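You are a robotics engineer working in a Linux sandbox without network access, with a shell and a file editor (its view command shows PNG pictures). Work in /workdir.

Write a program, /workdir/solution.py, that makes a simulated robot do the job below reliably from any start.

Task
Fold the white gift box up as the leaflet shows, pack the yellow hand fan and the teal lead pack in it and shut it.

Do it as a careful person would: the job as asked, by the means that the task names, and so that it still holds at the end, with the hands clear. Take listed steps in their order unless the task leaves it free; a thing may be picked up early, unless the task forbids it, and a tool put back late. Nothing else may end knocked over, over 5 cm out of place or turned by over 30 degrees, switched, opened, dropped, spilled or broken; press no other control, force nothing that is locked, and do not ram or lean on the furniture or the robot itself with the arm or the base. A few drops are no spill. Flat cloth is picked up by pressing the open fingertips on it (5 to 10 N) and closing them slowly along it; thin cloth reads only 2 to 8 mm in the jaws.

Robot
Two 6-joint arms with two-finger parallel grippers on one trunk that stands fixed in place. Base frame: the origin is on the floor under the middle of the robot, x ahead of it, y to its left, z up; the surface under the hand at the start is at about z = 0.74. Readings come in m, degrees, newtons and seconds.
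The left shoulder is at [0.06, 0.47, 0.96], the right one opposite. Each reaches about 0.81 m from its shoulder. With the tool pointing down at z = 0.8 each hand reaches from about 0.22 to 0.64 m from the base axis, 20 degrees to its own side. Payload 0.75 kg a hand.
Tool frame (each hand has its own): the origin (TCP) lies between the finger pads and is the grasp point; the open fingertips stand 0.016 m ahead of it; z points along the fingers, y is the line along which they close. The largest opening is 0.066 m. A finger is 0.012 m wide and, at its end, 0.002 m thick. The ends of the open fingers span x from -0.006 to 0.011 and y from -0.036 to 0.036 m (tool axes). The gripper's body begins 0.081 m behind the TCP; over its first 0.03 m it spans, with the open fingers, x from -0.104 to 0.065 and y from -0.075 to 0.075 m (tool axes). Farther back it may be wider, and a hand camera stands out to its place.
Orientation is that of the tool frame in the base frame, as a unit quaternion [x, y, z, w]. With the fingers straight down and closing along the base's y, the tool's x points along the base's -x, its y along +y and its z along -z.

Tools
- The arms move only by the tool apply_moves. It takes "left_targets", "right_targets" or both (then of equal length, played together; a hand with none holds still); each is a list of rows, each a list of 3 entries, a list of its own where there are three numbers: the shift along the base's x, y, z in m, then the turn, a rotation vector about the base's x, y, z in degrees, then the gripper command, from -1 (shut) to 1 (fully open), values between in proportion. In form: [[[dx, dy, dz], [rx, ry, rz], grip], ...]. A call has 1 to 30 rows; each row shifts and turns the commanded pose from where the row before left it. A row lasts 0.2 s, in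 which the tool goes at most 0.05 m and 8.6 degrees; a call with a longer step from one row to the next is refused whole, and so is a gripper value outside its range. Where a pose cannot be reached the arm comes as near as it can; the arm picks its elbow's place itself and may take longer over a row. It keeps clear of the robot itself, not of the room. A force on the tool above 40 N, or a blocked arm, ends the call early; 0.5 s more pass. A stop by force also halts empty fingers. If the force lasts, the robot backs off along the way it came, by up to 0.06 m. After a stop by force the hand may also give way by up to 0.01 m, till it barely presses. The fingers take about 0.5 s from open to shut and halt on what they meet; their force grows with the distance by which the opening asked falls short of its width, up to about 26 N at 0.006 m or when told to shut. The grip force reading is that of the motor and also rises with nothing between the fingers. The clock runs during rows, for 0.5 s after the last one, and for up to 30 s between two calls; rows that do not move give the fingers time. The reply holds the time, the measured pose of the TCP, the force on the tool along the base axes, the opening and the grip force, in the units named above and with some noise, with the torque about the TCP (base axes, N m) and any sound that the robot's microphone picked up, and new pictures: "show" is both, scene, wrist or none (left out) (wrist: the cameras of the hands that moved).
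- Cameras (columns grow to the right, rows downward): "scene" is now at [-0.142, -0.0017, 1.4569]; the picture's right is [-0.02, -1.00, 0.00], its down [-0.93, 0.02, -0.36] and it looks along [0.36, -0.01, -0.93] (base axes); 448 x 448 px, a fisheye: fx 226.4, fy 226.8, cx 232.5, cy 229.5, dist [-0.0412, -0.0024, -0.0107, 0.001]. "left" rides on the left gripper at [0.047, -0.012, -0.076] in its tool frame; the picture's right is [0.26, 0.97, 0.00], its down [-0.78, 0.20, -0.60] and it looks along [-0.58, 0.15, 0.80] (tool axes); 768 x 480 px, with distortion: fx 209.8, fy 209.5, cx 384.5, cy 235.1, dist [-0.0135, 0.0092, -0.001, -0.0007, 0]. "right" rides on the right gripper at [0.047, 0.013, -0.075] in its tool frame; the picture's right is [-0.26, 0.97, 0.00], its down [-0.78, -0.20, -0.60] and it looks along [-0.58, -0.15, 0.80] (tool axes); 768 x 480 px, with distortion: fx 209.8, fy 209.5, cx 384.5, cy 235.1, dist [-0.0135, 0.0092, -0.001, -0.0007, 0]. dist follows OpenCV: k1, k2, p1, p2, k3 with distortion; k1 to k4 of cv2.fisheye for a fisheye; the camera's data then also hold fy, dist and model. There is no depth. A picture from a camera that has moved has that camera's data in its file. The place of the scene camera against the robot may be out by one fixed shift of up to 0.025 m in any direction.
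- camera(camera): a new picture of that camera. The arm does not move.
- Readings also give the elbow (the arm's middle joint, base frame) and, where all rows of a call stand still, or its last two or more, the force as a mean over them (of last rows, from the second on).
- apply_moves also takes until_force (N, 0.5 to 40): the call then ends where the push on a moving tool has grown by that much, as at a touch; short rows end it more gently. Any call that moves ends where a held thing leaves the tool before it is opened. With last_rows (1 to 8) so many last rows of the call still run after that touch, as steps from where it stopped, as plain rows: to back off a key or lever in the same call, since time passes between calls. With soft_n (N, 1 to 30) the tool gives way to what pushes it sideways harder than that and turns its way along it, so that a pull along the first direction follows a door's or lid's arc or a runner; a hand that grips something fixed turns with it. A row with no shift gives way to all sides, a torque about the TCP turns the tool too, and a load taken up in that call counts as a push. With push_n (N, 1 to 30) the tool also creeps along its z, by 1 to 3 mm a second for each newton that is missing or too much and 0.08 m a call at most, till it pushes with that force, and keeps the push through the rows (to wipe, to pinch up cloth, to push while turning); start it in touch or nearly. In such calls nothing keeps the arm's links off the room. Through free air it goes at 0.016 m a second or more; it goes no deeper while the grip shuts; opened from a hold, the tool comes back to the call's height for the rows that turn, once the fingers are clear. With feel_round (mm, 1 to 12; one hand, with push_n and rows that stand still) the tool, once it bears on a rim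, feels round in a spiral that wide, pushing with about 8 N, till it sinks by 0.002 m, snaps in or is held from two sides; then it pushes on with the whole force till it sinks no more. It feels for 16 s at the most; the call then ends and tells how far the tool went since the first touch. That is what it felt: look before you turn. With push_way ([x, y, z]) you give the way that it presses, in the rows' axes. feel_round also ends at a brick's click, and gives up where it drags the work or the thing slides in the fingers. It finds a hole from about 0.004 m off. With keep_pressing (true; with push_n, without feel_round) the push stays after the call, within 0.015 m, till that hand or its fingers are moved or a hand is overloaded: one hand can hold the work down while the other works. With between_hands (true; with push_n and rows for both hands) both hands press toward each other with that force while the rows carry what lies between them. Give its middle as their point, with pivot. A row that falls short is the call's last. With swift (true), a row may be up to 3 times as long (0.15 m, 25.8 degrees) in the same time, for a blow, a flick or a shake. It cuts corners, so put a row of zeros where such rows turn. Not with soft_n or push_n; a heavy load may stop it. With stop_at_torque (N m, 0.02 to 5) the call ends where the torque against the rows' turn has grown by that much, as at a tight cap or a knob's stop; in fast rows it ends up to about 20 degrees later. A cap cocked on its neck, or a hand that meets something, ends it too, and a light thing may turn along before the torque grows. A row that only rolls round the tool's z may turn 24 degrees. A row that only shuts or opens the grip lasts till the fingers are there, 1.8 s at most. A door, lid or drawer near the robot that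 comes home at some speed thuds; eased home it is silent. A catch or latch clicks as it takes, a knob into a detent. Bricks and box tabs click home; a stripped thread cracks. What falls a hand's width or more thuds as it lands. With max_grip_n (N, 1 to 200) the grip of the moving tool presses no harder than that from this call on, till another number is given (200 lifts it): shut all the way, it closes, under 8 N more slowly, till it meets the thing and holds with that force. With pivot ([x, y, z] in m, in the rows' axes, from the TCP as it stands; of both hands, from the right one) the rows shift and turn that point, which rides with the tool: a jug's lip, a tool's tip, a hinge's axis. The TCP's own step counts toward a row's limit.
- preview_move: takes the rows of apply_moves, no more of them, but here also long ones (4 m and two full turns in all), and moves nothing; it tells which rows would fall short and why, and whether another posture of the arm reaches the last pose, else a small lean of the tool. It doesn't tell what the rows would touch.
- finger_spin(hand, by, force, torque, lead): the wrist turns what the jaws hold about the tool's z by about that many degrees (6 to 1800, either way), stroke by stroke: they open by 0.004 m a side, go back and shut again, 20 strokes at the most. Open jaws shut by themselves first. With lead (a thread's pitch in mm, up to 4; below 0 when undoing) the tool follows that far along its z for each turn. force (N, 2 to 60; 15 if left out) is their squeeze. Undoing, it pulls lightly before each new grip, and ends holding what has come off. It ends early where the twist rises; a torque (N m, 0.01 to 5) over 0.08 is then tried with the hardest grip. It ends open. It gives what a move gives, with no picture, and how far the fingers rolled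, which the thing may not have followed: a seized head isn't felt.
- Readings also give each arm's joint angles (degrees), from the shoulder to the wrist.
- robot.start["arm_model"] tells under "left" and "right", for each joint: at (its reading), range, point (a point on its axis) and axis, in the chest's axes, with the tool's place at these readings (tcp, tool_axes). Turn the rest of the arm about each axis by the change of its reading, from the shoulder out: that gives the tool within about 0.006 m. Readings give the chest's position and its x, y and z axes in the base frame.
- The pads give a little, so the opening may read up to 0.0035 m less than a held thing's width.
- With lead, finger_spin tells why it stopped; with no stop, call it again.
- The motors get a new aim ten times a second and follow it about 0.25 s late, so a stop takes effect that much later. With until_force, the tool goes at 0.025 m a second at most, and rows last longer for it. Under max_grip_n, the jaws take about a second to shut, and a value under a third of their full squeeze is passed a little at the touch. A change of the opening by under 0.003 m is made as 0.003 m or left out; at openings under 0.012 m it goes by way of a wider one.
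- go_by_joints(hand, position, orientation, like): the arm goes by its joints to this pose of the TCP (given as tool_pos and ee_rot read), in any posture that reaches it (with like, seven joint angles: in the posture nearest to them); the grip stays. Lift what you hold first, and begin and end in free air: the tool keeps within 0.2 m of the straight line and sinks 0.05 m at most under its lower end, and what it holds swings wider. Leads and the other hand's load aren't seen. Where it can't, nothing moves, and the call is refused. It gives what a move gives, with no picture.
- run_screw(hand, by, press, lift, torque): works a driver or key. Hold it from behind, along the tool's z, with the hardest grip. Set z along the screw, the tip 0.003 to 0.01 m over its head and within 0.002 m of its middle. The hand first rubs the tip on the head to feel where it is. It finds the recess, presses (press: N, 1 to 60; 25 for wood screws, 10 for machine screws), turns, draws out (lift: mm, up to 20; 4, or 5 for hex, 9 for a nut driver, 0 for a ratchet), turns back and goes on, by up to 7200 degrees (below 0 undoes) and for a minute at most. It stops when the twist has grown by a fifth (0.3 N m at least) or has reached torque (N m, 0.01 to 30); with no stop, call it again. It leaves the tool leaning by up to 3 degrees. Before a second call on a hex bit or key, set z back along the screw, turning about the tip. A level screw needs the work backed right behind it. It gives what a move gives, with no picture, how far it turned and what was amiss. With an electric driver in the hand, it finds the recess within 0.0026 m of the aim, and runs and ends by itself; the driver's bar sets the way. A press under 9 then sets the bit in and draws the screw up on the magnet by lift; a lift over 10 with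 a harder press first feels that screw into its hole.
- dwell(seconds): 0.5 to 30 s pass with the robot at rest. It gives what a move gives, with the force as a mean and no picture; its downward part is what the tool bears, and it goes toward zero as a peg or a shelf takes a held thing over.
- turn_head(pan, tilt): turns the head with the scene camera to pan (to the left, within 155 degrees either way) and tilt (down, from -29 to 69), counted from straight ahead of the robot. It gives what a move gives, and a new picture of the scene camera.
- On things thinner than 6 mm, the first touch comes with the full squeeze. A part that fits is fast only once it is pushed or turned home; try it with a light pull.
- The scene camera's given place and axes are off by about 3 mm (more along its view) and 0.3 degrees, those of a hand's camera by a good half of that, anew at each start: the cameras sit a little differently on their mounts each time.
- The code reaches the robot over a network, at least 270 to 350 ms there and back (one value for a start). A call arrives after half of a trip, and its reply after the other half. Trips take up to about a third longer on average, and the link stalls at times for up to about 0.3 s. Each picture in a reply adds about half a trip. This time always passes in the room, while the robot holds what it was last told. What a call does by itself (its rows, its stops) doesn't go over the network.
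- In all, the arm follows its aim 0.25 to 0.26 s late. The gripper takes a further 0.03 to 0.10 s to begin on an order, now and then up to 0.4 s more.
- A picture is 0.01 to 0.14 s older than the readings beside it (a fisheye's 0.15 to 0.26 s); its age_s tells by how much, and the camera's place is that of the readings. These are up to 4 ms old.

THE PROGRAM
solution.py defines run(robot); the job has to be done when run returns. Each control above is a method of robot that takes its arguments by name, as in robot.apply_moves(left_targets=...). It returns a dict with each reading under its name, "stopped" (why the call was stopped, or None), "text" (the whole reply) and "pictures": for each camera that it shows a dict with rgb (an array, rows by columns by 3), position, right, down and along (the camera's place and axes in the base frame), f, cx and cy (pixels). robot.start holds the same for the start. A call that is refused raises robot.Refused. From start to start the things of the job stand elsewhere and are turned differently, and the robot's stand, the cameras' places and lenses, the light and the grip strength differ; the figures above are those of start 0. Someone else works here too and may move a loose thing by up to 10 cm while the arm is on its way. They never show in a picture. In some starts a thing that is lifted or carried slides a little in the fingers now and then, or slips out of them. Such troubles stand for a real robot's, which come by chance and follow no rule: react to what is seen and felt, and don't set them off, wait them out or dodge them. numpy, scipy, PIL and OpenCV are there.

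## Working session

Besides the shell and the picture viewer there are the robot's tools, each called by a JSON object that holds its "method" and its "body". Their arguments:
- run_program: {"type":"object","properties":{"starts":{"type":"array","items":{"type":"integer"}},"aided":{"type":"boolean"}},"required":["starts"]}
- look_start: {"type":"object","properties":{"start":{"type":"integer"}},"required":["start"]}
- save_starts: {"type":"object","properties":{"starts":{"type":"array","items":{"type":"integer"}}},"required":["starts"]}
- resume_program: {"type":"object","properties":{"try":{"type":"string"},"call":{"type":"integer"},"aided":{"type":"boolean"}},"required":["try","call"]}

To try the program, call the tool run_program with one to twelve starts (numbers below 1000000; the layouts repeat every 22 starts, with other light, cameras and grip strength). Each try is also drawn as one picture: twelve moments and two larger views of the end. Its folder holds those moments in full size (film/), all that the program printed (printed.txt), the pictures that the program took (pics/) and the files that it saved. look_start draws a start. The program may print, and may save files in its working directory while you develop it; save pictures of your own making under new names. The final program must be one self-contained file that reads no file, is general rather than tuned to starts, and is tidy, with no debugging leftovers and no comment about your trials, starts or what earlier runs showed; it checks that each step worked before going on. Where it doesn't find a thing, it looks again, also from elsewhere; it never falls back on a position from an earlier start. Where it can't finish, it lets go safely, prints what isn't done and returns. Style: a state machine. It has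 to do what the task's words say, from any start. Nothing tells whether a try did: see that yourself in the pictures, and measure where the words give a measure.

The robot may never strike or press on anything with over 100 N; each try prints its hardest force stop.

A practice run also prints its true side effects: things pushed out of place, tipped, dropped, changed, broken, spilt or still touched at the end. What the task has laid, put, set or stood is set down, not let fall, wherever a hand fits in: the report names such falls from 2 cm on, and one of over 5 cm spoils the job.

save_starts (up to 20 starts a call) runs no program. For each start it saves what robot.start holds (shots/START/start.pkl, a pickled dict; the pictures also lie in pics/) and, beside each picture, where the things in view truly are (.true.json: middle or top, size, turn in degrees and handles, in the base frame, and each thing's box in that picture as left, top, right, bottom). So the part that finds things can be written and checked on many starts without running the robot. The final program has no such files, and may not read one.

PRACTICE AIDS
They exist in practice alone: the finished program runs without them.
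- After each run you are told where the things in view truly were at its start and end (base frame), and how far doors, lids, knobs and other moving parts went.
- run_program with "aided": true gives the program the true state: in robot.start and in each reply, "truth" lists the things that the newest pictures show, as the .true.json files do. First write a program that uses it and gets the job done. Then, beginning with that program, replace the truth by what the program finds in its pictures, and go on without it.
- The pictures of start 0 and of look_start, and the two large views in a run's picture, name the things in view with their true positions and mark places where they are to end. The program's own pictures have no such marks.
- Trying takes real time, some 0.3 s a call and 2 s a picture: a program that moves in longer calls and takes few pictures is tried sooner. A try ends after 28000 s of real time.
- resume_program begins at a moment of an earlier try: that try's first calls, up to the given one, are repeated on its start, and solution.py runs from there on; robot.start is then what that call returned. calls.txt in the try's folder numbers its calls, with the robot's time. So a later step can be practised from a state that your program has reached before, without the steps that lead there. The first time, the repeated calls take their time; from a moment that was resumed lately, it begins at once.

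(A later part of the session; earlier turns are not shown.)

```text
truly, at the start (base frame, m): white gift box middle [0.365, -0.142, 0.741], turned -119.0 degrees; yellow hand fan middle [0.522, 0.285, 0.774], turned -55.0 degrees; white gift box inside top [0.369, -0.144, 0.742], turned -119.0 degrees; teal lead pack middle [0.352, -0.448, 0.751], turned 29.0 degrees; white gift box right lid wing middle [0.455, -0.351, 0.741], turned to 0.0 degrees (shut 90.0, open 0.0); white gift box right back ear middle [0.374, -0.308, 0.741], turned to 0.0 degrees (shut 90.0, open 0.0); white gift box right wall top middle [0.269, -0.313, 0.741], turned to 0.0 degrees (shut 90.0, open 0.0); white gift box right outer wall middle [0.288, -0.278, 0.741], turned to -0.0 degrees (shut 90.0, open 0.0); white gift box right inner wall middle [0.25, -0.347, 0.741], turned to 0.0 degrees (shut 90.0, open 0.0); white gift box lid middle [0.523, -0.231, 0.741], turned to -0.0 degrees (shut 90.0, open 0.0); white gift box back wall middle [0.445, -0.187, 0.741], turned to -0.0 degrees (shut 90.0, open 0.0); white gift box tuck flap middle [0.598, -0.274, 0.741], turned to -0.0 degrees (shut 90.0, open 0.0); white gift box right front ear middle [0.219, -0.22, 0.741], turned to -0.0 degrees (shut 90.0, open 0.0); white gift box front wall middle [0.286, -0.097, 0.741], turned to -0.0 degrees (shut 90.0, open 0.0); white gift box left lid wing middle [0.591, -0.111, 0.741], turned to 0.0 degrees (shut 90.0, open 0.0); white gift box left back ear middle [0.512, -0.064, 0.741], turned to 0.0 degrees (shut 90.0, open 0.0)
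truly, at the end (base frame, m): white gift box middle [0.487, 0.201, 0.741], turned -77.0 degrees; yellow hand fan middle [0.468, 0.174, 0.786], turned 107.0 degrees; white gift box inside top [0.491, 0.202, 0.742], turned -77.0 degrees; teal lead pack middle [0.478, 0.22, 0.753], turned 156.0 degrees; white gift box left lid wing middle [0.487, 0.319, 0.869], turned to 80.5 degrees (shut 90.0, open 0.0); white gift box left wall top middle [0.461, 0.314, 0.816], turned to 96.9 degrees (shut 90.0, open 0.0); white gift box tuck flap middle [0.54, 0.214, 0.955], turned to 6.6 degrees (shut 90.0, open 0.0); white gift box left outer wall middle [0.46, 0.317, 0.779], turned to 89.7 degrees (shut 90.0, open 0.0); white gift box left inner wall middle [0.461, 0.312, 0.779], turned to 83.4 degrees (shut 90.0, open 0.0); white gift box lid middle [0.541, 0.214, 0.868], turned to -3.1 degrees (shut 90.0, open 0.0); white gift box back wall middle [0.539, 0.214, 0.779], turned to 90.7 degrees (shut 90.0, open 0.0); white gift box front wall middle [0.435, 0.189, 0.778], turned to 89.3 degrees (shut 90.0, open 0.0); white gift box right lid wing middle [0.539, 0.1, 0.869], turned to 89.0 degrees (shut 90.0, open 0.0); white gift box right wall top middle [0.514, 0.088, 0.816], turned to 88.7 degrees (shut 90.0, open 0.0); white gift box right outer wall middle [0.515, 0.086, 0.779], turned to 89.7 degrees (shut 90.0, open 0.0); white gift box right inner wall middle [0.514, 0.091, 0.779], turned to 90.8 degrees (shut 90.0, open 0.0)
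truly, parts that move: white gift box right lid wing turns from 90 (shut) to 0 (open) degrees: 0 at the start, 0 to 172 on the way, 89 at the end; white gift box right back ear turns from 90 (shut) to 0 (open) degrees: 0 at the start, -55.7 to 154.4 on the way, 89.5 at the end; white gift box right wall top turns from 90 (shut) to 0 (open) degrees: 0 at the start, 0 to 97.8 on the way, 88.7 at the end; white gift box right outer wall turns from 90 (shut) to 0 (open) degrees: -0 at the start, -0 to 90.3 on the way, 89.7 at the end; white gift box right inner wall turns from 90 (shut) to 0 (open) degrees: 0 at the start, 0 to 107 on the way, 90.8 at the end; white gift box lid turns from 90 (shut) to 0 (open) degrees: -0 at the start, -140 to 18.1 on the way, -3.1 at the end; white gift box back wall turns from 90 (shut) to 0 (open) degrees: -0 at the start, -0 to 160.5 on the way, 90.7 at the end; white gift box tuck flap turns from 90 (shut) to 0 (open) degrees: -0 at the start, -16 to 19.6 on the way, 6.6 at the end
Trouble in "fold the front wall": the box has moved.
Trouble in "tuck the flap in": the flap is not folded far enough to clear the front wall.
Trouble in "press the lid shut": stopped in row 3 (left hand): the force on the tool passed its limit at 58 N (the readings are from after the stop); the commanded pose is now the measured one.
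Trouble in "fold the wings in": a pose is out of reach.
Trouble in "fold the wings in": a pose is out of reach.
Trouble in "fold the wings in": a pose is out of reach.
Trouble in "fold the wings in": a pose is out of reach.
Not done: fold the wings in, swing the lid over, tuck the flap in, press the lid shut.
n386 real 1035 (487, 201, 13.0, 0) lid=-3

start 67: the program ran to its end; ended at 790 s after 339 calls; force stops 1, the hardest at 40 N; side effects: none; picture: runs/080_start67/film.png
truly, at the start (base frame, m): white gift box middle [0.305, -0.016, 0.741], turned -121.0 degrees; yellow hand fan middle [0.439, 0.25, 0.774], turned 139.0 degrees; white gift box inside top [0.308, -0.018, 0.742], turned -121.0 degrees; teal lead pack middle [0.325, -0.32, 0.751], turned -145.0 degrees; white gift box right lid wing middle [0.39, -0.227, 0.741], turned to 0.0 degrees (shut 90.0, open 0.0); white gift box right back ear middle [0.31, -0.181, 0.741], turned to 0.0 degrees (shut 90.0, open 0.0); white gift box front wall middle [0.227, 0.031, 0.741], turned to -0.0 degrees (shut 90.0, open 0.0); white gift box left front ear middle [0.3, 0.15, 0.741], turned to -0.0 degrees (shut 90.0, open 0.0); white gift box left outer wall middle [0.385, 0.119, 0.741], turned to 0.0 degrees (shut 90.0, open 0.0); white gift box lid middle [0.46, -0.108, 0.741], turned to -0.0 degrees (shut 90.0, open 0.0); white gift box right outer wall middle [0.225, -0.15, 0.741], turned to -0.0 degrees (shut 90.0, open 0.0); white gift box left wall top middle [0.405, 0.153, 0.741], turned to -0.0 degrees (shut 90.0, open 0.0); white gift box back wall middle [0.383, -0.062, 0.741], turned to -0.0 degrees (shut 90.0, open 0.0); white gift box right wall top middle [0.205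, -0.184, 0.741], turned to 0.0 degrees (shut 90.0, open 0.0); white gift box right inner wall middle [0.185, -0.217, 0.741], turned to 0.0 degrees (shut 90.0, open 0.0); white gift box left back ear middle [0.453, 0.059, 0.741], turned to 0.0 degrees (shut 90.0, open 0.0)
truly, at the end (base frame, m): white gift box middle [0.392, 0.008, 0.741], turned -91.0 degrees; white gift box left wall top middle [0.393, 0.124, 0.816], turned to 88.6 degrees (shut 90.0, open 0.0); white gift box right wall top middle [0.391, -0.108, 0.816], turned to 93.4 degrees (shut 90.0, open 0.0); white gift box left lid wing middle [0.394, 0.116, 0.786], turned to 93.6 degrees (shut 90.0, open 0.0); white gift box left outer wall middle [0.393, 0.127, 0.779], turned to 89.7 degrees (shut 90.0, open 0.0); white gift box right lid wing middle [0.392, -0.1, 0.786], turned to 93.1 degrees (shut 90.0, open 0.0); white gift box left inner wall middle [0.393, 0.121, 0.779], turned to 90.9 degrees (shut 90.0, open 0.0); white gift box right outer wall middle [0.39, -0.11, 0.779], turned to 89.7 degrees (shut 90.0, open 0.0); white gift box right inner wall middle [0.391, -0.105, 0.779], turned to 86.4 degrees (shut 90.0, open 0.0); white gift box lid middle [0.392, 0.008, 0.814], turned to 91.4 degrees (shut 90.0, open 0.0); white gift box back wall middle [0.445, 0.007, 0.779], turned to 90.8 degrees (shut 90.0, open 0.0); white gift box front wall middle [0.338, 0.009, 0.778], turned to 89.4 degrees (shut 90.0, open 0.0); white gift box tuck flap middle [0.34, 0.009, 0.777], turned to 88.2 degrees (shut 90.0, open 0.0); gift box leaflet middle [0.719, -0.095, 0.873], turned -92.0 degrees
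truly, parts that move: white gift box right lid wing turns from 90 (shut) to 0 (open) degrees: 0 at the start, 0 to 172 on the way, 93.1 at the end; white gift box right back ear turns from 90 (shut) to 0 (open) degrees: 0 at the start, -75 to 154.7 on the way, 89.5 at the end; white gift box front wall turns from 90 (shut) to 0 (open) degrees: -0 at the start, -0 to 163.6 on the way, 89.4 at the end; white gift box left front ear turns from 90 (shut) to 0 (open) degrees: -0 at the start, -75.4 to 165.7 on the way, 89.5 at the end; white gift box left outer wall turns from 90 (shut) to 0 (open) degrees: 0 at the start, -0.2 to 90.2 on the way, 89.7 at the end; white gift box lid turns from 90 (shut) to 0 (open) degrees: -0 at the start, -140 to 91.5 on the way, 91.4 at the end; white gift box right outer wall turns from 90 (shut) to 0 (open) degrees: -0 at the start, -0.1 to 90.3 on the way, 89.7 at the end; white gift box left wall top turns from 90 (shut) to 0 (open) degrees: -0 at the start, -3.5 to 96.4 on the way, 88.6 at the end
Trouble in "turn in the back ears": the back ear is not in the left jaws.
Done: the box is folded, packed and shut.
n339 real 997 (392, 8, -1.0, 0) lid=91
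```

```bash
cd /workdir; for s in 57 59; do echo ---- $s; grep -n -A22 "@@ INJECT" runs/080_start$s/dbg.txt | cut -c1-260 | head -40; done
```

```text
---- 57
76:@@ INJECT 92 ['back wall', 'crease_bac', -1, 'T']
77->> Trouble in "fold the back wall": injected.
78-#97 back_off<regroup l e[0 0 0] r e[ 0  1 -1] | back=70 lbe=1 lid=-78 lw=82 rbe=1
79-#98 back_off<regroup l e[ 0  1 -3] r e[0 0 2] | 
80-  insp(361+31525 356+31555* 291+31439) 102 t214 [291.  -3.   1.] err [0.6 1.1 0.5] back=72/70 lid=-79/-78 lw=83/82 rw=87/87
81-#104 take_wing<regroup l e[ 1  0 -1] w0.9 | 
82->> Trouble in "fold the back wall": a pose is out of reach.
83-#107 back_off<regroup l e[0 0 0] r e[0 0 0] | 
84-#108 back_off<regroup l e[1 1 1] r e[ 0 -1 -2] | 
85-  insp(453+36529 459+36528* 459+36524) 112 t232 [291.  -3.   1.] err [ 1.5  0.1 -0.4] back=70/70 lid=-78/-78 lw=82/82 rw=89/87
86-#114 take_wing<regroup l e[ 1 -1 -2] w0.8 | 
87->> Trouble in "fold the back wall": a pose is out of reach.
88-#117 back_off<regroup l e[ 0  0 -1] r e[ 1 -1 -1] | 
89-#118 back_off<regroup l e[ 0 -1 -1] r e[ 1  0 -3] | 
90-  insp(398+36520 457+36499 458+36499*) 122 t249 [291.  -4.   1.] err [ 1.3  0.5 -0.4] back=68/69 lid=-76/-77 lw=81/81 rw=89/87
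91-#124 take_wing<regroup l e[ 0 -1 -1] w0.9 | lw=80
92->> Trouble in "fold the back wall": a pose is out of reach.
93-#127 back_off l e[0 0 0] r e[ 0  0 -1] | back=68
94-#128 back_off l e[-1  1  1] r e[ 0  0 -3] | 
95->> Not done: fold the back wall, fold the front wall, turn in the back ears, turn in the front ears, squeeze the front ears, fold the left side, fold the right side, pack the lead pack, pack the hand fan, fold the wings in, swing the lid over, tuck the flap
---- 59
110:@@ INJECT 132 ['back ears', 'turn_in_ea', -1, 'T']
111->> Trouble in "turn in the back ears": injected.
112-#137 back_off<regroup l e[0 0 0] r e[ 0  0 -1] | lbe=68 rbe=73
113-#138 back_off<regroup l e[-1 -1 -2] r e[ 1 -2 -2] | back=75 box=(334,-3,7.0,0) lbe=44 lid=-85 rbe=46
114-  insp(516+30804 541+31114* 501+30455) 143 t326 [348.  -3.   6.] err [-0.1  1.1 -0.3] front=88/93 back=74/75 lid=-84/-85 lfe=-39/-40 lbe=45/44 lw=81/82 rfe=-38/-39 rbe=46/46 rw=89/91
115-#145 take_wing<regroup l e[0 0 0] w0.8 | 
116->> Trouble in "turn in the back ears": a pose is out of reach.
117-#148 back_off<regroup l e[1 1 0] r e[0 0 1] | 
118-#149 back_off<regroup l e[ 0  1 -2] r e[1 0 0] | 
119-  insp(570+33835* 569+33829 570+33827) 154 t345 [348.  -4.   6.] err [-0.7  0.4 -0.1] front=91/93 back=73/75 lid=-84/-85 lfe=-38/-40 lbe=45/44 lw=81/81 rfe=-39/-39 rbe=47/45 rw=91/91
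120-#156 take_wing<regroup l e[-1 -1 -1] w0.8 | 
121->> Trouble in "turn in the back ears": a pose is out of reach.
122-#159 back_off<regroup l e[-1 -1 -1] r e[0 0 0] | 
123-#160 back_off<regroup l e[-2 -2  0] r e[ 1  1 -1] | 
124-  insp(568+33744 571+33752 572+33753*) 164 t363 [348.  -4.   6.] err [-1.   0.7 -0.3] front=91/93 back=74/75 lid=-84/-85 lfe=-38/-40 lbe=45/43 lw=81/81 rfe=-39/-39 rbe=47/45 rw=91/91
125-#166 take_wing<regroup l e[-2 -1 -2] w0.8 | 
126->> Trouble in "turn in the back ears": a pose is out of reach.
127-#169 back_off l e[-2  0 -4] r e[0 0 0] | box=(334,-5,7.0,0) lid=-87
128-#170 back_off l e[-3 -1 -4] r e[-1  1 -3] | 
129->> Not done: turn in the back ears, turn in the front ears, squeeze the front ears, fold the left side, fold the right side, pack the lead pack, pack the hand fan, fold the wings in, swing the lid over, tuck the flap in, press the lid shut.
```

```bash
cd /workdir; for s in 58; do echo ---- $s; grep -n -A32 "@@ INJECT.*lead" runs/080_start$s/dbg.txt | cut -c1-220 | head -60; done; echo ---- 56; grep -n -A50 "@@ INJECT.*lead" runs/080_start56/dbg.txt | cut -c1-220 | head -60
```

```text
---- 58
243:@@ INJECT 294 ['lead', 'bear<lay', -1, ('drop', 0)]
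244-  !! 295 None ['heard: thud']
245-#295 bear<lay r e[-4 -3 -5] | pack=(367,-187,752,-179,90)
246->> Trouble in "pack the lead pack": the lead pack has slipped out of the jaws.
247-#298 back_off<regroup l e[-1  0  2] r e[-2 -2 -2] | 
248-#299 back_off<regroup l e[-1 -1  1] r e[-1 -3  2] | 
249-  insp(403+24200* 402+24200) 303 t687 [363.  50.   0.] err [-0.9 -1.1  0.2] lid=-81/-80 lw=87/88 rw=95/80
250->> Trouble in "pack the lead pack": a pose is out of reach.
251-#306 back_off<regroup l e[0 0 0] r e[0 0 0] | 
252-#307 back_off<regroup l e[0 1 1] r e[ 2  1 -2] | 
253-  insp(405+24071* 404+24071) 311 t697 [363.  50.   0.] err [-0.6 -1.1  0.2] lid=-81/-80 lw=87/88 rw=97/80
254->> Trouble in "pack the lead pack": a pose is out of reach.
255-#314 back_off<regroup l e[ 0  0 -1] r e[ 0 -1 -1] | 
256-#315 back_off<regroup l e[-3  0 -1] r e[-1 -1 -3] | 
257-  insp(402+24042* 402+24042) 319 t707 [363.  50.   0.] err [-1.  -1.2  0.2] lid=-81/-80 lw=87/88 rw=96/80
258->> Trouble in "pack the lead pack": a pose is out of reach.
259-#322 back_off l e[ 0  0 -2] r e[-2  1 -1] | 
260-#323 back_off l e[ 1  1 -1] r e[-1  3 -3] | 
261->> Not done: pack the lead pack, pack the hand fan, fold the wings in, swing the lid over, tuck the flap in, press the lid shut.
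---- 56
234:@@ INJECT 290 ['lead', 'bear<lay', -1, ('drop', 0)]
235-  !! 291 None ['heard: thud']
236-#291 bear<lay r e[-1  3 -7] | pack=(391,58,754,0,90)
237->> Trouble in "pack the lead pack": the lead pack has slipped out of the jaws.
238-#294 back_off<regroup l e[-1  1  1] r e[-2  2 -5] | 
239-#295 back_off<regroup l e[-2  0  0] r e[ 0  0 -1] | 
240-  insp(467+21246* 468+21244) 299 t648 [395. -22.   0.] err [ 0.9  1.8 -0.1] lid=-87/-85 lw=96/89 rw=79/78
241-== pack the lead pack 299 t648
242-  . seen lead pack left 0.35 [402.4  57.  169.9] err [ 2.  -6.6]
243-  . seen lead pack right 0.40 [424.8  72.3   8. ] err [24.4  8.7]
244-  . seen lead pack scene 0.20 [271.8 668.9   0.8] err [-128.6  605.3]
245-  . seen lead pack left 0.02 [324.3 684.  179.7] err [-76.1 620.4]
246-  . seen lead pack right 0.10 [447.6  74.4 186.5] err [47.2 10.8]
247-  . seen lead pack scene 0.21 [ 332.4 -583.6    2.3] err [ -68.  -647.2]
248-  . seen lead pack left 0.68 [401.9  58.1 177.2] err [ 1.5 -5.5]
249-  . seen lead pack right 0.80 [402.9  69.9   6.7] err [2.5 6.3]
250-  . seen lead pack left 0.00 None 
251-  . seen lead pack scene 0.21 [ 331.5 -583.   181.5] err [ -68.9 -646.6]
252-  . seen lead pack left 0.02 [249.  682.9 181.2] err [-151.4  619.3]
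253-  . seen lead pack right 0.10 [420.   70.9   6.8] err [19.6  7.3]
254-  . seen lead pack scene 0.21 [ 332.9 -583.2    1.4] err [ -67.5 -646.8]
255-  . seen lead pack left 0.70 [403.   61.5 177.8] err [ 2.6 -2.1]
256-  . seen lead pack right 0.80 [402.7  70.3 185.3] err [2.3 6.7]
257-  . seen lead pack left 0.00 None 
258-  . seen lead pack scene 0.21 [271.9 668.6  -0.5] err [-128.5  605. ]
259-  . seen lead pack left 0.02 [281.6 682.7 180. ] err [-118.8  619.1]
260-  . seen lead pack right 0.08 [427.2  71.6   8.1] err [26.8  8. ]
261-  . seen lead pack scene 0.22 [ 329.8 -583.2    1.8] err [ -70.6 -646.8]
262-  . seen lead pack left 0.69 [401.5  61.6 180.2] err [ 1.1 -2. ]
263-  . seen lead pack right 0.80 [402.8  70.7 186.7] err [2.4 7.1]
264-  . seen lead pack left 0.00 None 
265-  . seen lead pack scene 0.18 [ 330.7 -583.6    2.5] err [ -69.7 -647.2]
266-  . seen lead pack left 0.00 None 
267-  . seen lead pack right 0.12 [434.   73.    7.3] err [33.6  9.4]
268-  . seen lead pack scene 0.18 [266.4 669.4   1.2] err [-134.   605.8]
269-  . seen lead pack left 0.69 [401.5  61.6 177.8] err [ 1.1 -2. ]
270-  . seen lead pack right 0.80 [402.7  70.2   7.4] err [2.3 6.6]
271-  . seen lead pack left 0.00 None 
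272-  . seen lead pack scene 0.18 [ 329.8 -583.5    2.1] err [ -70.6 -647.1]
273-  . seen lead pack left 0.02 [226.4 682.2   1.6] err [-174.   618.6]
274-  . seen lead pack right 0.09 [399.9  69.    8.2] err [-0.5  5.4]
275-  . seen lead pack scene 0.20 [ 331.5 -583.6  181.6] err [ -68.9 -647.2]
276-  . seen lead pack left 0.69 [402.7  58.5 179.6] err [ 2.3 -5.1]
277-  . seen lead pack right 0.80 [402.6  70.2 185.3] err [2.2 6.6]
278-  . seen lead pack left 0.00 None 
279-  . seen lead pack scene 0.20 [270.9 669.   -0.2] err [-129.5  605.4]
280-  . seen lead pack left 0.02 [299.8 683.8 180. ] err [-100.6  620.2]
281-  . seen lead pack right 0.09 [430.6  72.1   6.6] err [30.2  8.5]
282-  . seen lead pack scene 0.17 [271.3 669.5   1.2] err [-129.1  605.9]
283-  . seen lead pack left 0.69 [403.   61.5 177.8] err [ 2.6 -2.1]
284-  . seen lead pack right 0.80 [402.4  70.    7. ] err [2.  6.4]
```

```bash
cd /workdir; echo ---- 66; grep -n -A75 "@@ INJECT.*wings" runs/080_start66/dbg.txt | cut -c1-230 | head -75
```

```text
---- 66
245:@@ INJECT 297 ['wings', '', -1, ('shift', [-20, -50, 8])]
246-== fold the wings in 297 t685
247-#299 fold_wings<shifted l e[ 6  5 -4] r e[ 4  9 -2] | back=90 box=(377,-7,-3.0,3) fan=(380,-3,793,88,8) lid=-84 lw=89 pack=(387,47,757,179,3) rw=97
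248-#300 fold_wings<shifted l e[ 5  6 -3] r e[ 6  8 -1] | box=(395,30,-9.0,3) fan=(397,34,794,82,8) pack=(409,83,758,173,3)
249-#301 fold_wings<shifted l e[ 6  5 -2] r e[6 7 1] | box=(401,37,-10.0,16) fan=(389,38,803,85,21) lid=-78 lw=84 pack=(410,88,774,173,16)
250-#302 unclamp_wi<fold_wings l e[ 1 -1 -1] | box=(394,66,-2.0,15) fan=(354,63,791,97,18) lid=-70 lw=79 pack=(396,119,767,-178,15) rw=90
251-  look(242) 304 t708 [390.  63.  -2.] err [-9.5 -3.5  0.9] lid=-39/-70 lw=90/79 rw=160/90
252-== swing the lid over 304 t708
253-#305 swing_lid l e[ 1 -1 -2] | box=(483,136,-21.0,38) fan=(435,151,791,80,39) lid=-73 pack=(498,188,785,164,38)
254-#306 swing_lid l e[1 0 0] w48.8 | box=(479,125,-21.0,37) fan=(431,142,791,80,39) lw=84 pack=(493,179,784,164,37)
255-#307 unclamp_wi<swing_lid r e[0 0 0] | 
256-#308 hold_rim<swing_lid r e[ 0  2 -3] | 
257-#309 settle<hold_rim r e[ 0  1 -1] | 
258-#310 hold_rim<swing_lid r e[-10   9 -24] | 
259-#311 swing_lid l e[0 0 1] w48.4 | box=(481,113,-43.0,79) fan=(445,147,792,60,81) lid=-82 lw=108 pack=(508,162,818,122,79)
260-#312 swing_lid l e[2 1 5] w46.8 | box=(465,118,-23.0,60) fan=(415,137,816,80,65) lid=-12 lw=87 pack=(469,160,832,118,61)
261-#313 swing_lid l e[ 1 -1  1] w46.8 | box=(472,123,-8.0,73) fan=(419,115,810,95,77) lid=15 lw=81 pack=(463,162,843,112,75)
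262-#314 swing_lid l e[0 1 0] w46.4 | box=(494,136,8.0,102) fan=(458,128,816,107,106) lid=18 lw=86 pack=(478,174,870,78,104)
263-#315 swing_lid l e[1 1 1] w45.2 | box=(496,134,-4.0,88) fan=(450,130,807,98,94) lid=2 pack=(486,164,851,88,90)
264-#316 swing_lid l e[3 3 2] w44.8 | box=(508,128,-11.0,89) fan=(462,130,806,90,94) lid=-22 lw=88 pack=(500,157,847,80,91)
265-#317 swing_lid l e[ 2  1 -1] | box=(512,174,-8.0,80) fan=(461,167,802,94,84) lw=82 pack=(502,200,831,93,82)
266-== tuck the flap in 317 t743
267-  look(11) 320 t743 [394.  62.  -1.] err [-122.7 -112.1    7.2] flap=47/0 lw=90/82 rw=90/90
268-#321 tuck_flap l e[ 0  0 -1] | box=(452,183,44.0,62) fan=(427,131,838,151,71) lid=-6 lw=80
269-#322 tuck_flap l e[ 1 -1  5] | box=(444,185,53.0,57) fan=(432,128,841,160,67) lid=12
270-#323 tuck_flap l e[1 0 7] | box=(446,185,50.0,59) fan=(429,130,839,157,68) flap=-4 lid=14
271-#324 tuck_flap l e[ 0 -4 16] | box=(444,184,49.0,62) fan=(424,130,837,155,70) flap=-12
272-#325 tuck_flap l e[ 3 -4 33] | box=(441,184,49.0,63) fan=(420,131,834,155,71) flap=-15
273-  !! 326 stopped in row 4 (left hand): the force on the tool passed its limit at 50 N (the readings are from after the stop); the commanded pose is now the measured one []
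274-#329 tuck_flap l e[ 5 -8 50] | box=(438,184,51.0,63) fan=(419,130,833,157,71) lbe=91 lw=82
275-#330 tuck_flap l e[  4 -12  67] | box=(436,183,54.0,62) fan=(420,128,834,159,70) flap=-10 lt=90
276-#331 tuck_flap l e[  6 -12  68] | lid=16
277-  . roof 101 63
278->> Trouble in "tuck the flap in": the flap is not folded far enough to clear the front wall.
279-#334 back_off<regroup l e[ 0 -1  0] r e[ 0  0 -1] | flap=-5 lid=14 lw=80
280-#335 back_off<regroup l e[-2 -1  2] r e[ 2 -1  0] | box=(422,191,53.0,61) fan=(405,137,821,157,67) flap=-2 lid=-21 lw=78
281-#336 travel<back_off | box=(537,190,-28.0,70) fan=(483,200,811,76,74) flap=-16 lid=-3
282-#337 settle<travel | box=(537,188,-29.0,71) fan=(484,199,811,75,76)
283-  insp(83+5503 185+7558* 46+6995) 340 t778 [521. 231. -28.] err [-22.   43.9   1.1] lid=59/-3 flap=19/-16 lw=90/78 rw=90/89
284-== return to the lid 340 t778
285-#341 travel<return_to_ l e[10 16 30] | box=(488,202,13.0,0) flap=15 lid=17 lt=97
286-#342 settle<travel l e[10 16 30] | 
287-== press the lid shut 342 t787
288-  !! 343 stopped in row 2 (left hand): the force on the tool passed its limit at 48 N (the readings are from after the stop); the commanded pose is now the measured one []
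289-  !! 346 stopped in row 3 (left hand): the force on the tool passed its limit at 58 N (the readings are from after the stop); the commanded pose is now the measured one []
290->> Trouble in "press the lid shut": stopped in row 3 (left hand): the force on the tool passed its limit at 58 N (the readings are from after the stop); the commanded pose is now the measured one.
291-#351 back_off<regroup l e[0 0 0] r e[0 0 0] | flap=20
292-#352 back_off<regroup l e[-2 -3 -8] r e[-1  0 -2] | flap=7 lid=8
293-#353 travel<back_off l e[-2 -2 -6] | lid=-3
294-  insp(60+3607 322+5899 314+5913*) 357 t804 [494. 200.  15.] err [ 2.2 -1.   2.8] lid=41/-3 flap=19/7 lw=90/80 rw=90/89
295-== return to the lid 357 t804
296-== fold the wings in 357 t804
297->> Trouble in "fold the wings in": a pose is out of reach.
298-#360 back_off<regroup l e[2 0 0] r e[1 0 0] | fan=(468,174,786,107,11) li=83 lw=80
299-#361 back_off<regroup l e[ 0 -1 -4] r e[ 0 -1 -5] | 
300-  insp(0+-6696 380+7725 383+7743*) 365 t816 [493. 199.  13.] err [ 0.9 -1.6  0.2] lw=80/80 rw=91/89
301-== return to the lid 365 t816
302-== fold the wings in 365 t816
303->> Trouble in "fold the wings in": a pose is out of reach.
304-#368 back_off<regroup l e[0 0 0] r e[ 0 -1  1] | pack=(478,220,753,156,0)
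305-#369 back_off<regroup l e[-2  1 -3] r e[-2  0  0] | 
306-  insp(0+-6778 388+7986 396+7980*) 373 t827 [493. 199.  13.] err [ 0.5 -1.6  0.4] lw=80/80 rw=88/89
307-== return to the lid 373 t827
308-== fold the wings in 373 t827
309->> Trouble in "fold the wings in": a pose is out of reach.
310-#376 back_off<regroup l e[ 0  0 -2] r e[ 0  0 -3] | 
311-#377 back_off<regroup l e[-1  0 -3] r e[-2  0 -1] | 
312-  insp(0+-6852 107+6738 386+7932*) 381 t839 [492. 199.  13.] err [ 0.3 -1.6  0.5] lw=81/80 rw=88/89
313-== return to the lid 381 t839
314-== fold the wings in 381 t839
315->> Trouble in "fold the wings in": a pose is out of reach.
316-#384 back_off l e[-1 -1 -2] r e[ 0  0 -1] | 
317-#385 back_off l e[-2 -1 -2] r e[-1 -1 -1] | 
318->> Not done: fold the wings in, swing the lid over, tuck the flap in, press the lid shut.
```

```bash
cd /workdir; echo ---- 64; grep -n -B6 -A30 "@@ INJECT" runs/080_start64/dbg.txt | cut -c1-250 | head -50; echo --- 65;  grep -n -A60 "@@ INJECT.*left side" runs/080_start65/dbg.txt | cut -c1-200 | head -64
```

```text
---- 64
190-#226 roll_side<fold_side r e[ 0 -1 -1] | ro=89 rt=53
191-#227 roll_side<fold_side r e[ 0 -1 -2] | ri=39 rt=64
192-#228 roll_side<fold_side r e[-1 -1 -2] | ri=49 rt=78
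193-#229 roll_side<fold_side r e[-1 -2 -2] | ri=60 rt=89
194-#230 roll_side<fold_side r e[-1 -2 -1] | ri=67 rt=99
195-#231 roll_side<fold_side r e[-1 -4  0] | ri=72 rt=95
196:@@ INJECT 231 ['right side', 'seat_side', -1, 'T']
197->> Trouble in "fold the right side": injected.
198-#236 back_off<regroup l e[0 0 0] r e[0 0 0] | rt=84
199-#237 back_off<regroup l e[2 1 3] r e[ 0  0 -4] | box=(372,16,-6.0,21) ri=59 rt=76
200-#238 travel<back_off | box=(367,27,-8.0,21) rbe=85 rfe=85 ri=41 ro=50 rt=55
201-  insp(227+21381 299+21908 311+22445*) 242 t551 [390.  14.  -8.] err [27.3 -8.2 -0.2] lid=-109/-82 lw=85/81 rfe=90/85 rbe=82/85 rw=88/88 ro=53/50 rt=41/55 ri=56/41
202-== fold the right side 242 t551
203-#243 travel<hold | box=(363,27,-8.0,4) lid=-84
204-#244 hold<pin l e[-1  1 -1] | box=(363,27,-8.0,0)
205-  insp(96+6513* 93+6514) 245 t562 [362.  22.  -9.] err [ 3.  -1.  -1.3] lid=-86/-83 lw=87/81 rfe=90/85 rbe=82/84 rw=89/88 ro=48/50 rt=39/54 ri=54/41
206->> Trouble in "fold the right side": the box has moved.
207-#248 back_off<regroup l e[2 0 3] r e[ 0  1 -1] | back=83 box=(362,27,-9.0,6) li=93 lid=-82 lt=87 rbe=80
208-#249 back_off<regroup l e[0 0 1] r e[ 1 -1 -5] | box=(362,28,-9.0,0)
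209-#250 travel<back_off | ro=48
210-  insp(452+25549* 449+25520) 253 t572 [358.  22. -10.] err [ 0.6 -1.3 -0.4] lid=-89/-82 lw=107/81 rfe=90/85 rbe=82/80 rw=132/88 ro=47/48 rt=41/54 ri=55/40
211->> Trouble in "fold the right side": a pose is out of reach.
212-#256 back_off<regroup l e[1 1 0] r e[-1  0  0] | 
213-#257 back_off<regroup l e[ 0  0 -2] r e[-1  1 -2] | 
214-  insp(445+25905* 444+25857) 261 t582 [358.  22. -10.] err [ 0.6 -1.2 -0.4] lid=-89/-82 lw=110/81 rfe=90/85 rbe=82/80 rw=126/88 ro=47/48 rt=41/54 ri=55/40
215->> Trouble in "fold the right side": a pose is out of reach.
216-#264 back_off l e[-1  0 -2] r e[-1  0  0] | 
217-#265 back_off l e[-1  2 -1] r e[ 0  1 -2] | 
218->> Not done: fold the right side, pack the lead pack, pack the hand fan, fold the wings in, swing the lid over, tuck the flap in, press the lid shut.
--- 65
127:@@ INJECT 165 ['left side', '', -1, ('shift', [-20, 70, -10])]
128-== fold the left side 165 t382
129-#166 travel<hold | back=75 front=85 lid=-86
130-#167 hold<pin r e[-1  0  0] | front=83
131-  insp(42+5928 159+8115*) 168 t392 [385.   9.   1.] err [ 0.1  0.2 -0.3] front=82/83 back=73/75 lid=-85/-86 lfe=91/88 lbe=82/80 lw=80/78 rfe=88/89 rbe=82/80 rw=88/90
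132->> Trouble in "fold the left side": the box has moved.
133-#171 back_off<regroup l e[ 1 -1 -2] r e[ 0 -1  0] | box=(377,7,0.0,0) front=77
134-#172 back_off<regroup l e[ 1 -1  0] r e[ 0 -2  3] | 
135-  insp(569+29849 570+29856*) 176 t403 [381.  10.   1.] err [-0.5  0.5  0.5] front=77/77 back=74/75 lid=-85/-86 lfe=93/88 lbe=79/80 lw=78/78 rfe=89/89 rbe=81/80 rw=89/90
136-== fold the left side 176 t403
137-#178 hold<pin r e[0 1 0] | 
138-  insp(146+8185* 146+8185) 179 t412 [381.   9.   1.] err [-0.4 -0.6  0.3] front=76/77 back=72/75 lid=-84/-86 lfe=94/88 lbe=79/80 lw=80/78 rfe=89/89 rbe=81/80 rw=87/90
139-#181 scoop<crease_sid l e[-1  1  1] | 
140-#182 scoop<crease_sid l e[-4  0 -4] | li=41 lo=3 lt=18
141-#183 scoop<crease_sid l e[ 0  1 -1] | li=68 lo=0 lt=11
142-#184 scoop<crease_sid l e[ 1 -1  1] w0.8 | li=73 lo=2
143-#185 crease_sid<fold_side l e[ 1  3 -2] w0.8 | lbe=88 li=2 lo=86 lt=1
144-#186 crease_sid<fold_side l e[-1  2 -1] | lbe=85 li=22 lo=78 lt=5
145-#187 crease_sid<fold_side l e[0 1 0] w1.3 | lbe=89 li=6 lo=87 lt=2
146-#188 crease_sid<fold_side l e[-1 -1  0] w1.3 | lbe=80 li=1 lo=4 lt=100
147-#189 crease_sid<fold_side l e[-1  0  2] | li=16 lo=30 lt=53
148-#190 crease_sid<fold_side l e[0 1 0] | lo=28
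149-#191 roll_side<fold_side l e[-2  2 -1] | 
150-#192 roll_side<fold_side l e[-1  1 -1] | li=30 lo=45 lt=61
151-#193 let_go<square_bac r e[0 0 0] | 
152-  look(146) 195 t457 [379.  11.   1.] err [-1.6  1.1 -0.3] front=77/77 back=72/74 lid=-84/-86 lfe=94/88 lbe=79/80 lw=79/78 rfe=91/89 rbe=81/80 rw=87/90
153-#197 pinch_ears<square_bac r e[ 0  1 -3] w0.8 | 
154-#198 square_bac<roll_side r e[-1  2 -3] w0.8 | back=90 lbe=86 rbe=85
155-#199 square_bac<roll_side r e[-3  0 -1] w0.8 | back=92 box=(375,6,-1.0,0) lbe=88
156-#200 roll_side<fold_side l e[1 1 0] | li=26 lo=87 lt=53
157-#201 roll_side<fold_side l e[-1  0 -1] | lbe=90 li=28 lt=59
158-#202 roll_side<fold_side l e[0 1 3] | li=32 lt=64
159-#203 roll_side<fold_side l e[ 1 -1  3] | lfe=90 li=66 lo=89 lt=55
160-#204 roll_side<fold_side l e[-1 -2  0] | lfe=93 li=90 lt=59
161-  !! 205 stopped in row 3 (left hand): the held thing left the tool; the commanded pose is now the measured one []
162-#208 roll_side<fold_side l e[-1 -1  0] | lfe=91 li=109 lt=54
163-#209 roll_side<fold_side l e[-1 -2  0] | li=117 lt=56
164-#210 seat_side<fold_side l e[-2 -4  1] | li=115
165-#211 seat_side<fold_side l e[-2 -2  1] w5.5 | li=122 lt=58
166-#212 seat_side<fold_side l e[-3 -2  0] w5.7 | 
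167-#213 ease_back_<seat_side r e[-2 -1 -2] w0.8 | 
168-#214 seat_side<fold_side l e[-6 -3  1] w6.0 | box=(372,6,0.0,0) li=118 lt=62
169-#215 seat_side<fold_side l e[-2  0 -1] | front=80 li=115 lt=60 rbe=87
170-#216 seat_side<fold_side l e[ 0 -1  0] | box=(378,8,-2.0,1) lt=58 rbe=84
171-#217 seat_side<fold_side l e[ 1 -1  2] w5.7 | li=120 lt=60 ro=2
172-#218 seat_side<fold_side l e[ 1 -1  2] w5.7 | 
173-#219 ease_back_<seat_side r e[0 0 0] w0.8 | 
174-#220 seat_side<fold_side l e[-4 -1  3] w5.7 | back=89 box=(376,7,-1.0,0) li=116 lt=64 ro=0
175-#221 seat_side<fold_side l e[-2  2 -2] | li=109 lt=67
176-#222 seat_side<fold_side l e[-1  1 -1] | box=(380,10,-3.0,1) li=106
177-#223 seat_side<fold_side l e[1 1 0] w6.0 | front=82 li=111 lt=69
178-#224 seat_side<fold_side l e[-1  1  0] w6.0 | 
179-#225 ease_back_<seat_side r e[-1  1  0] w0.8 | back=91 box=(380,8,-3.0,1)
180-#226 seat_side<fold_side l e[-5  0  4] w6.0 | box=(376,8,-3.0,0) li=108 lt=73
181-#227 seat_side<fold_side l e[-1  1  0] | li=104
182-#228 seat_side<fold_side l e[-1  2 -1] | box=(380,10,-4.0,1) lfe=89 li=102 rbe=82
183-#229 seat_side<fold_side l e[0 1 2] w6.0 | li=108 ro=2
184-#230 seat_side<fold_side l e[-1  0  2] w6.0 | 
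185-#231 ease_back_<seat_side r e[-2  1 -1] w0.8 | box=(379,8,-4.0,3) li=112 lt=68
186-#232 seat_side<fold_side l e[-7 -1  4] w6.0 | back=88 box=(376,7,-3.0,0) li=99 lt=81 ro=0
187-#233 seat_side<fold_side l e[-1  0 -1] | li=97 rbe=84
```

```bash
cd /workdir; for s in 60:lead 61:fan; do echo ---- $s; grep -n -A62 "@@ INJECT.*${s#*:}" runs/080_start${s%:*}/dbg.txt | cut -c1-190 | head -58; done; grep -h -o "look([0-9]*)" runs/07[5-9]_*/dbg.txt runs/080_*/dbg.txt | tr -dc '0-9\n' | sort -n | head -12 | xargs
```

```text
---- 60:lead
233:@@ INJECT 276 ['lead', 'bear<lay', -1, ('drop', 0.6)]
234-  !! 277 None ['heard: thud']
235-#277 bear<lay r e[ 4  1 -2] | pack=(388,-30,754,3,90)
236->> Trouble in "pack the lead pack": the lead pack has slipped out of the jaws.
237-#280 back_off<regroup l e[0 0 0] r e[ 1  1 -1] | 
238-#281 back_off<regroup l e[ 0  0 -2] r e[2 0 4] | 
239-  insp(456+22909* 457+22907) 285 t658 [375.  10.   3.] err [-1.5  1.  -0.5] lid=-85/-84 lw=81/80 rw=101/90
240-== pack the lead pack 285 t658
241-  . seen lead pack left 0.02 [428.7 -45.2  33.2] err [ 44.6 -19.5]
242-  . seen lead pack right 0.61 [384.2 -13.6  -2.7] err [ 0.1 12.1]
243-  . seen lead pack scene 0.17 [283.6 621.9   1.5] err [-100.6  647.6]
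244-  . seen lead pack left 0.37 [395.3 -24.7 184. ] err [11.2  1. ]
245-  . seen lead pack right 0.56 [389.   -5.8 184.6] err [ 4.9 19.8]
246-  . seen lead pack right 0.86 [384.  -26.5 183.2] err [-0.2 -0.8]
247-#294 take<lay r e[0 0 3] | 
248-  . seen lead pack right 0.89 [384.7 -25.2   2.5] err [0.5 0.5]
249-#296 take<lay r e[-1  1  1] | 
250-  . seen lead pack right 0.89 [385.3 -25.3   3.2] err [1.2 0.4]
251-#298 take<lay r e[-1  3 -4] w20.6 | pack=(388,-34,754,4,90)
252-  insp(94+3040* 95+3040) 299 t680 [373.  16.   3.] err [-3.5  6.6 -0.3] lid=-85/-84 lw=81/80 rw=101/90
253->> Trouble in "pack the lead pack": a pose is out of reach.
254-#302 travel<back_off | box=(380,5,3.0,2) pack=(390,-33,773,3,90)
255-#303 settle<travel | box=(381,4,3.0,0) pack=(390,-33,776,3,90)
256-#304 bear<lower r e[-3  1 -3] w20.6 | pack=(386,-32,767,3,90)
257-#305 bear<lower r e[-2  0 -1] w20.6 | pack=(386,-32,764,3,90)
258-#306 bear<lower r e[-1  0  1] w20.6 | pack=(387,-31,761,4,90)
259-#307 release<put_down r e[-2  0 -2] | pack=(389,-31,754,4,90)
260-#308 release<put_down r e[-3 -2  0] | 
261-#309 back_off<regroup l e[0 1 0] r e[-2 -2  1] | 
262-#310 back_off<regroup l e[-1  1 -4] r e[-2  0  0] | 
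263-  insp(431+22798 435+22798*) 314 t703 [376.  10.   3.] err [-1.3  1.6  0.1] lid=-84/-83 lw=80/80 rw=100/90
264-== pack the lead pack 314 t703
265-  . seen lead pack right 0.88 [385.9 -26.2 184.1] err [0.8 0.5]
266-#317 take<lay r e[ 1  2 -3] | 
267-#318 settle<take r e[2 1 1] | 
268-  . seen lead pack right 0.87 [385.3 -25.3   4.6] err [0.2 1.3]
269-#320 take<lay r e[-1  1 -4] w20.6 | pack=(389,-33,754,4,90)
270-  insp(90+5481* 90+5481) 321 t716 [376.  12.   3.] err [-1.2  3.4  0.2] lid=-84/-83 lw=80/80 rw=100/90
271-#322 bear<fetch r e[-1 -2 -1] w20.6 | pack=(389,-31,859,4,90)
272-#323 bear<fetch r e[-3  1 -5] w20.6 | pack=(377,60,856,3,86)
273-#324 bear<lay r e[-1  0  3] w20.6 | pack=(379,59,867,3,76)
274-#325 bear<lay r e[ 1  1 -6] w20.6 | pack=(380,59,775,3,76)
275-#326 bear<lower r e[ 1  1 -7] w20.6 | pack=(380,58,767,3,76)
276-#327 bear<lower r e[ 1  2 -7] w20.6 | pack=(380,58,761,2,76)
277-#328 bear<lower r e[ 1  2 -7] w20.6 | pack=(380,58,756,2,76)
278-#329 bear<lay r e[-1  1 -6] w20.6 | box=(383,5,3.0,0) pack=(388,59,756,3,76)
279-#330 release<lay r e[-1  0 -6] | pack=(388,62,754,3,90)
280-#331 release<lay r e[ 0  0 -2] | pack=(387,60,754,4,90)
281-  insp(204+15035* 202+15039) 334 t741 [378.  11.   3.] err [-1.4  1.6 -0.6] lid=-84/-83 lw=85/80 rw=100/90
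282-  . seen lead pack left 0.19 [382.9  53.1   3.9] err [ -0.2 -11.2]
283-  . seen lead pack right 0.47 [402.9  77.8   8.5] err [19.7 13.4]
284-== pack the hand fan 336 t741
285-  . seen hand fan left 0.82 [419.5 456.2   0. ] err [-8.6  1.9]
286-#340 take<lay l e[1 0 1] | 
287-  . seen hand fan left 0.71 [419.8 456.1   0.2] err [-8.3  1.8]
288-#342 take<lay l e[-1  0  0] w33.6 | 
289-  insp(109+7715* 109+7715) 343 t756 [378.   9.   3.] err [-0.8  0.  -0.7] lid=-84/-83 lw=84/80 rw=100/90
290-#344 bear<fetch l e[-2 -1 -3] w33.6 | fan=(431,450,789,1,1)
---- 61:fan
255:@@ INJECT 297 ['hand fan', 'bear<lay', -1, ('drop', 0.55)]
256-#298 bear<lay l e[ 0  2 -3] | fan=(371,103,842,94,38) li=90 lt=90
257->> Trouble in "pack the hand fan": the hand fan has slipped out of the jaws.
258-#301 back_off<regroup l e[ 0 -1 -1] r e[-1  0  1] | 
259->> Trouble in "pack the hand fan": a pose is out of reach.
260-#304 back_off<regroup l e[-1  1 -5] r e[0 1 2] | 
261->> Trouble in "pack the hand fan": a pose is out of reach.
262-#307 back_off<regroup l e[ 1 -1  3] r e[-2  2  0] | 
263-#308 back_off<regroup l e[ 0  0 -3] r e[-1  1  0] | 
264-  insp(397+21059 397+21064*) 313 t697 [380.  -3.   1.] err [-2.2 -1.6  0.1] lid=-85/-84 lw=78/78 rw=100/89
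265-== pack the hand fan 313 t697
266-  . seen hand fan left 0.71 [382.5  88.5  82.3] err [  9.6 -16.9]
267-  . seen hand fan right 0.18 [422.3 128.9  43.8] err [49.3 23.5]
268-  . seen hand fan scene 0.63 [425.9 104.4  65.8] err [53. -1.]
269-  . seen hand fan left 0.21 [353.5  15.7 199.7] err [-19.5 -89.7]
270-  . seen hand fan right 0.00 None 
271-#320 travel<take | fan=(363,57,818,102,35) lid=-89
272-  . seen hand fan left 0.55 [327.4   1.5 148.5] err [-37.5 -30.9]
273-#322 travel<take | fan=(362,30,806,103,26)
274-  . seen hand fan left 0.54 [391.7  40.1 282.6] err [27.8  7.7]
275-  . seen hand fan left 0.66 [367.6  23.3 286.4] err [ 3.7 -9.1]
276-#327 take<lay l e[-1  1 -2] | 
277-  . seen hand fan left 0.66 [367.9  26.9 276.7] err [ 4.  -5.5]
278-#329 take<lay l e[0 1 1] | 
279-  . seen hand fan left 0.66 [365.3  24.7 278.9] err [ 1.4 -7.7]
280-#331 take<lay l e[0 1 4] | 
281-#332 settle<take l e[0 2 0] | box=(379,-4,2.0,2) fan=(359,30,807,104,26) front=87 pack=(384,49,755,1,2)
282-  . seen hand fan left 0.66 [363.8  22.4 277.8] err [  2.8 -10. ]
283-#334 take<lay l e[ 4 -3  8] w29.6 | back=90 box=(379,-4,2.0,0) fan=(363,25,806,101,26) front=89 lid=-83 pack=(375,45,754,1,9)
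284-  insp(93+2523* 92+2524) 335 t736 [380.  -4.   2.] err [-1.4 -2.4 -0.3] lid=-85/-83 lw=78/78 rw=100/89
285-#336 bear<fetch l e[ 0  0 -2] w29.6 | fan=(359,27,897,101,27) pack=(373,47,753,1,0)
286-#337 bear<fetch l e[ 0  0 -2] w29.0 | fan=(384,-8,899,-87,28)
287-#338 bear<lay l e[-1  0 -5] w28.6 | fan=(383,-15,906,-87,19)
288-#339 settle<lay l e[ 0 -1  2] w28.6 | fan=(384,-17,914,-87,19)
289-#340 bear<lay l e[-1 -2 -2] w28.6 | fan=(383,-17,825,-87,19)
290-#341 bear<lower l e[-1 -2 -2] w28.6 | fan=(383,-17,819,-87,19)
291-#342 bear<lower l e[ 0 -2  1] w28.6 | fan=(384,-18,815,-87,17) pack=(373,48,753,1,3)
292-#343 bear<lower l e[ 0 -3  4] w28.6 | fan=(383,-20,812,-87,15)
293-#344 release<lay l e[ 1 -4  6] | fan=(383,-27,785,-88,8) pack=(374,49,753,2,0)
294-#345 release<lay l e[-1 -2  3] | fan=(376,-28,785,-84,8)
295-#346 travel<confirm | fan=(369,-28,785,-80,8)
296-  insp(208+14871* 208+14871) 348 t765 [378.  -3.   2.] err [-1.6 -1.1 -0.4] lid=-83/-83 lw=83/78 rw=96/89
297-  . seen hand fan left 0.69 [378.7 -26.5 285.9] err [ 7.8 -0.8]
298-  . seen hand fan right 0.44 [370.4  -5.6 275.5] err [-0.5 20. ]
299-  . seen hand fan scene 0.61 [375.3 -28.5 267.2] err [ 4.3 -2.9]
300-  . seen hand fan left 0.39 [396.6  -7.3 308.8] err [25.6 18.3]
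301-  . seen hand fan right 0.00 None 
302-  . seen hand fan right 0.64 [359.  -12.3 287.2] err [-11.9  13.3]
303-#358 take<lay r e[0 1 0] | 
304-  . seen hand fan right 0.56 [365.6 -16.6 280. ] err [-5.3  9. ]
305-#360 take<lay r e[1 0 2] | 
306-  . seen hand fan right 0.59 [364.6 -15.6 281.6] err [-6.4 10. ]
307-#362 take<lay r e[2 0 2] | 
308-#363 settle<take r e[0 1 1] | 
309-  . seen hand fan right 0.50 [360.4 -14.9 289.9] err [-10.6  10.7]
310-#365 take<lay r e[1 1 1] | box=(376,-5,2.0,0) pack=(372,49,753,2,0)
311-  . seen hand fan right 0.55 [364.2 -17.5 280.5] err [-5.8  9.1]
312-#367 take<lay r e[1 0 1] | 
11 81 93 103 107 113 117 117 127 128 129 129
```

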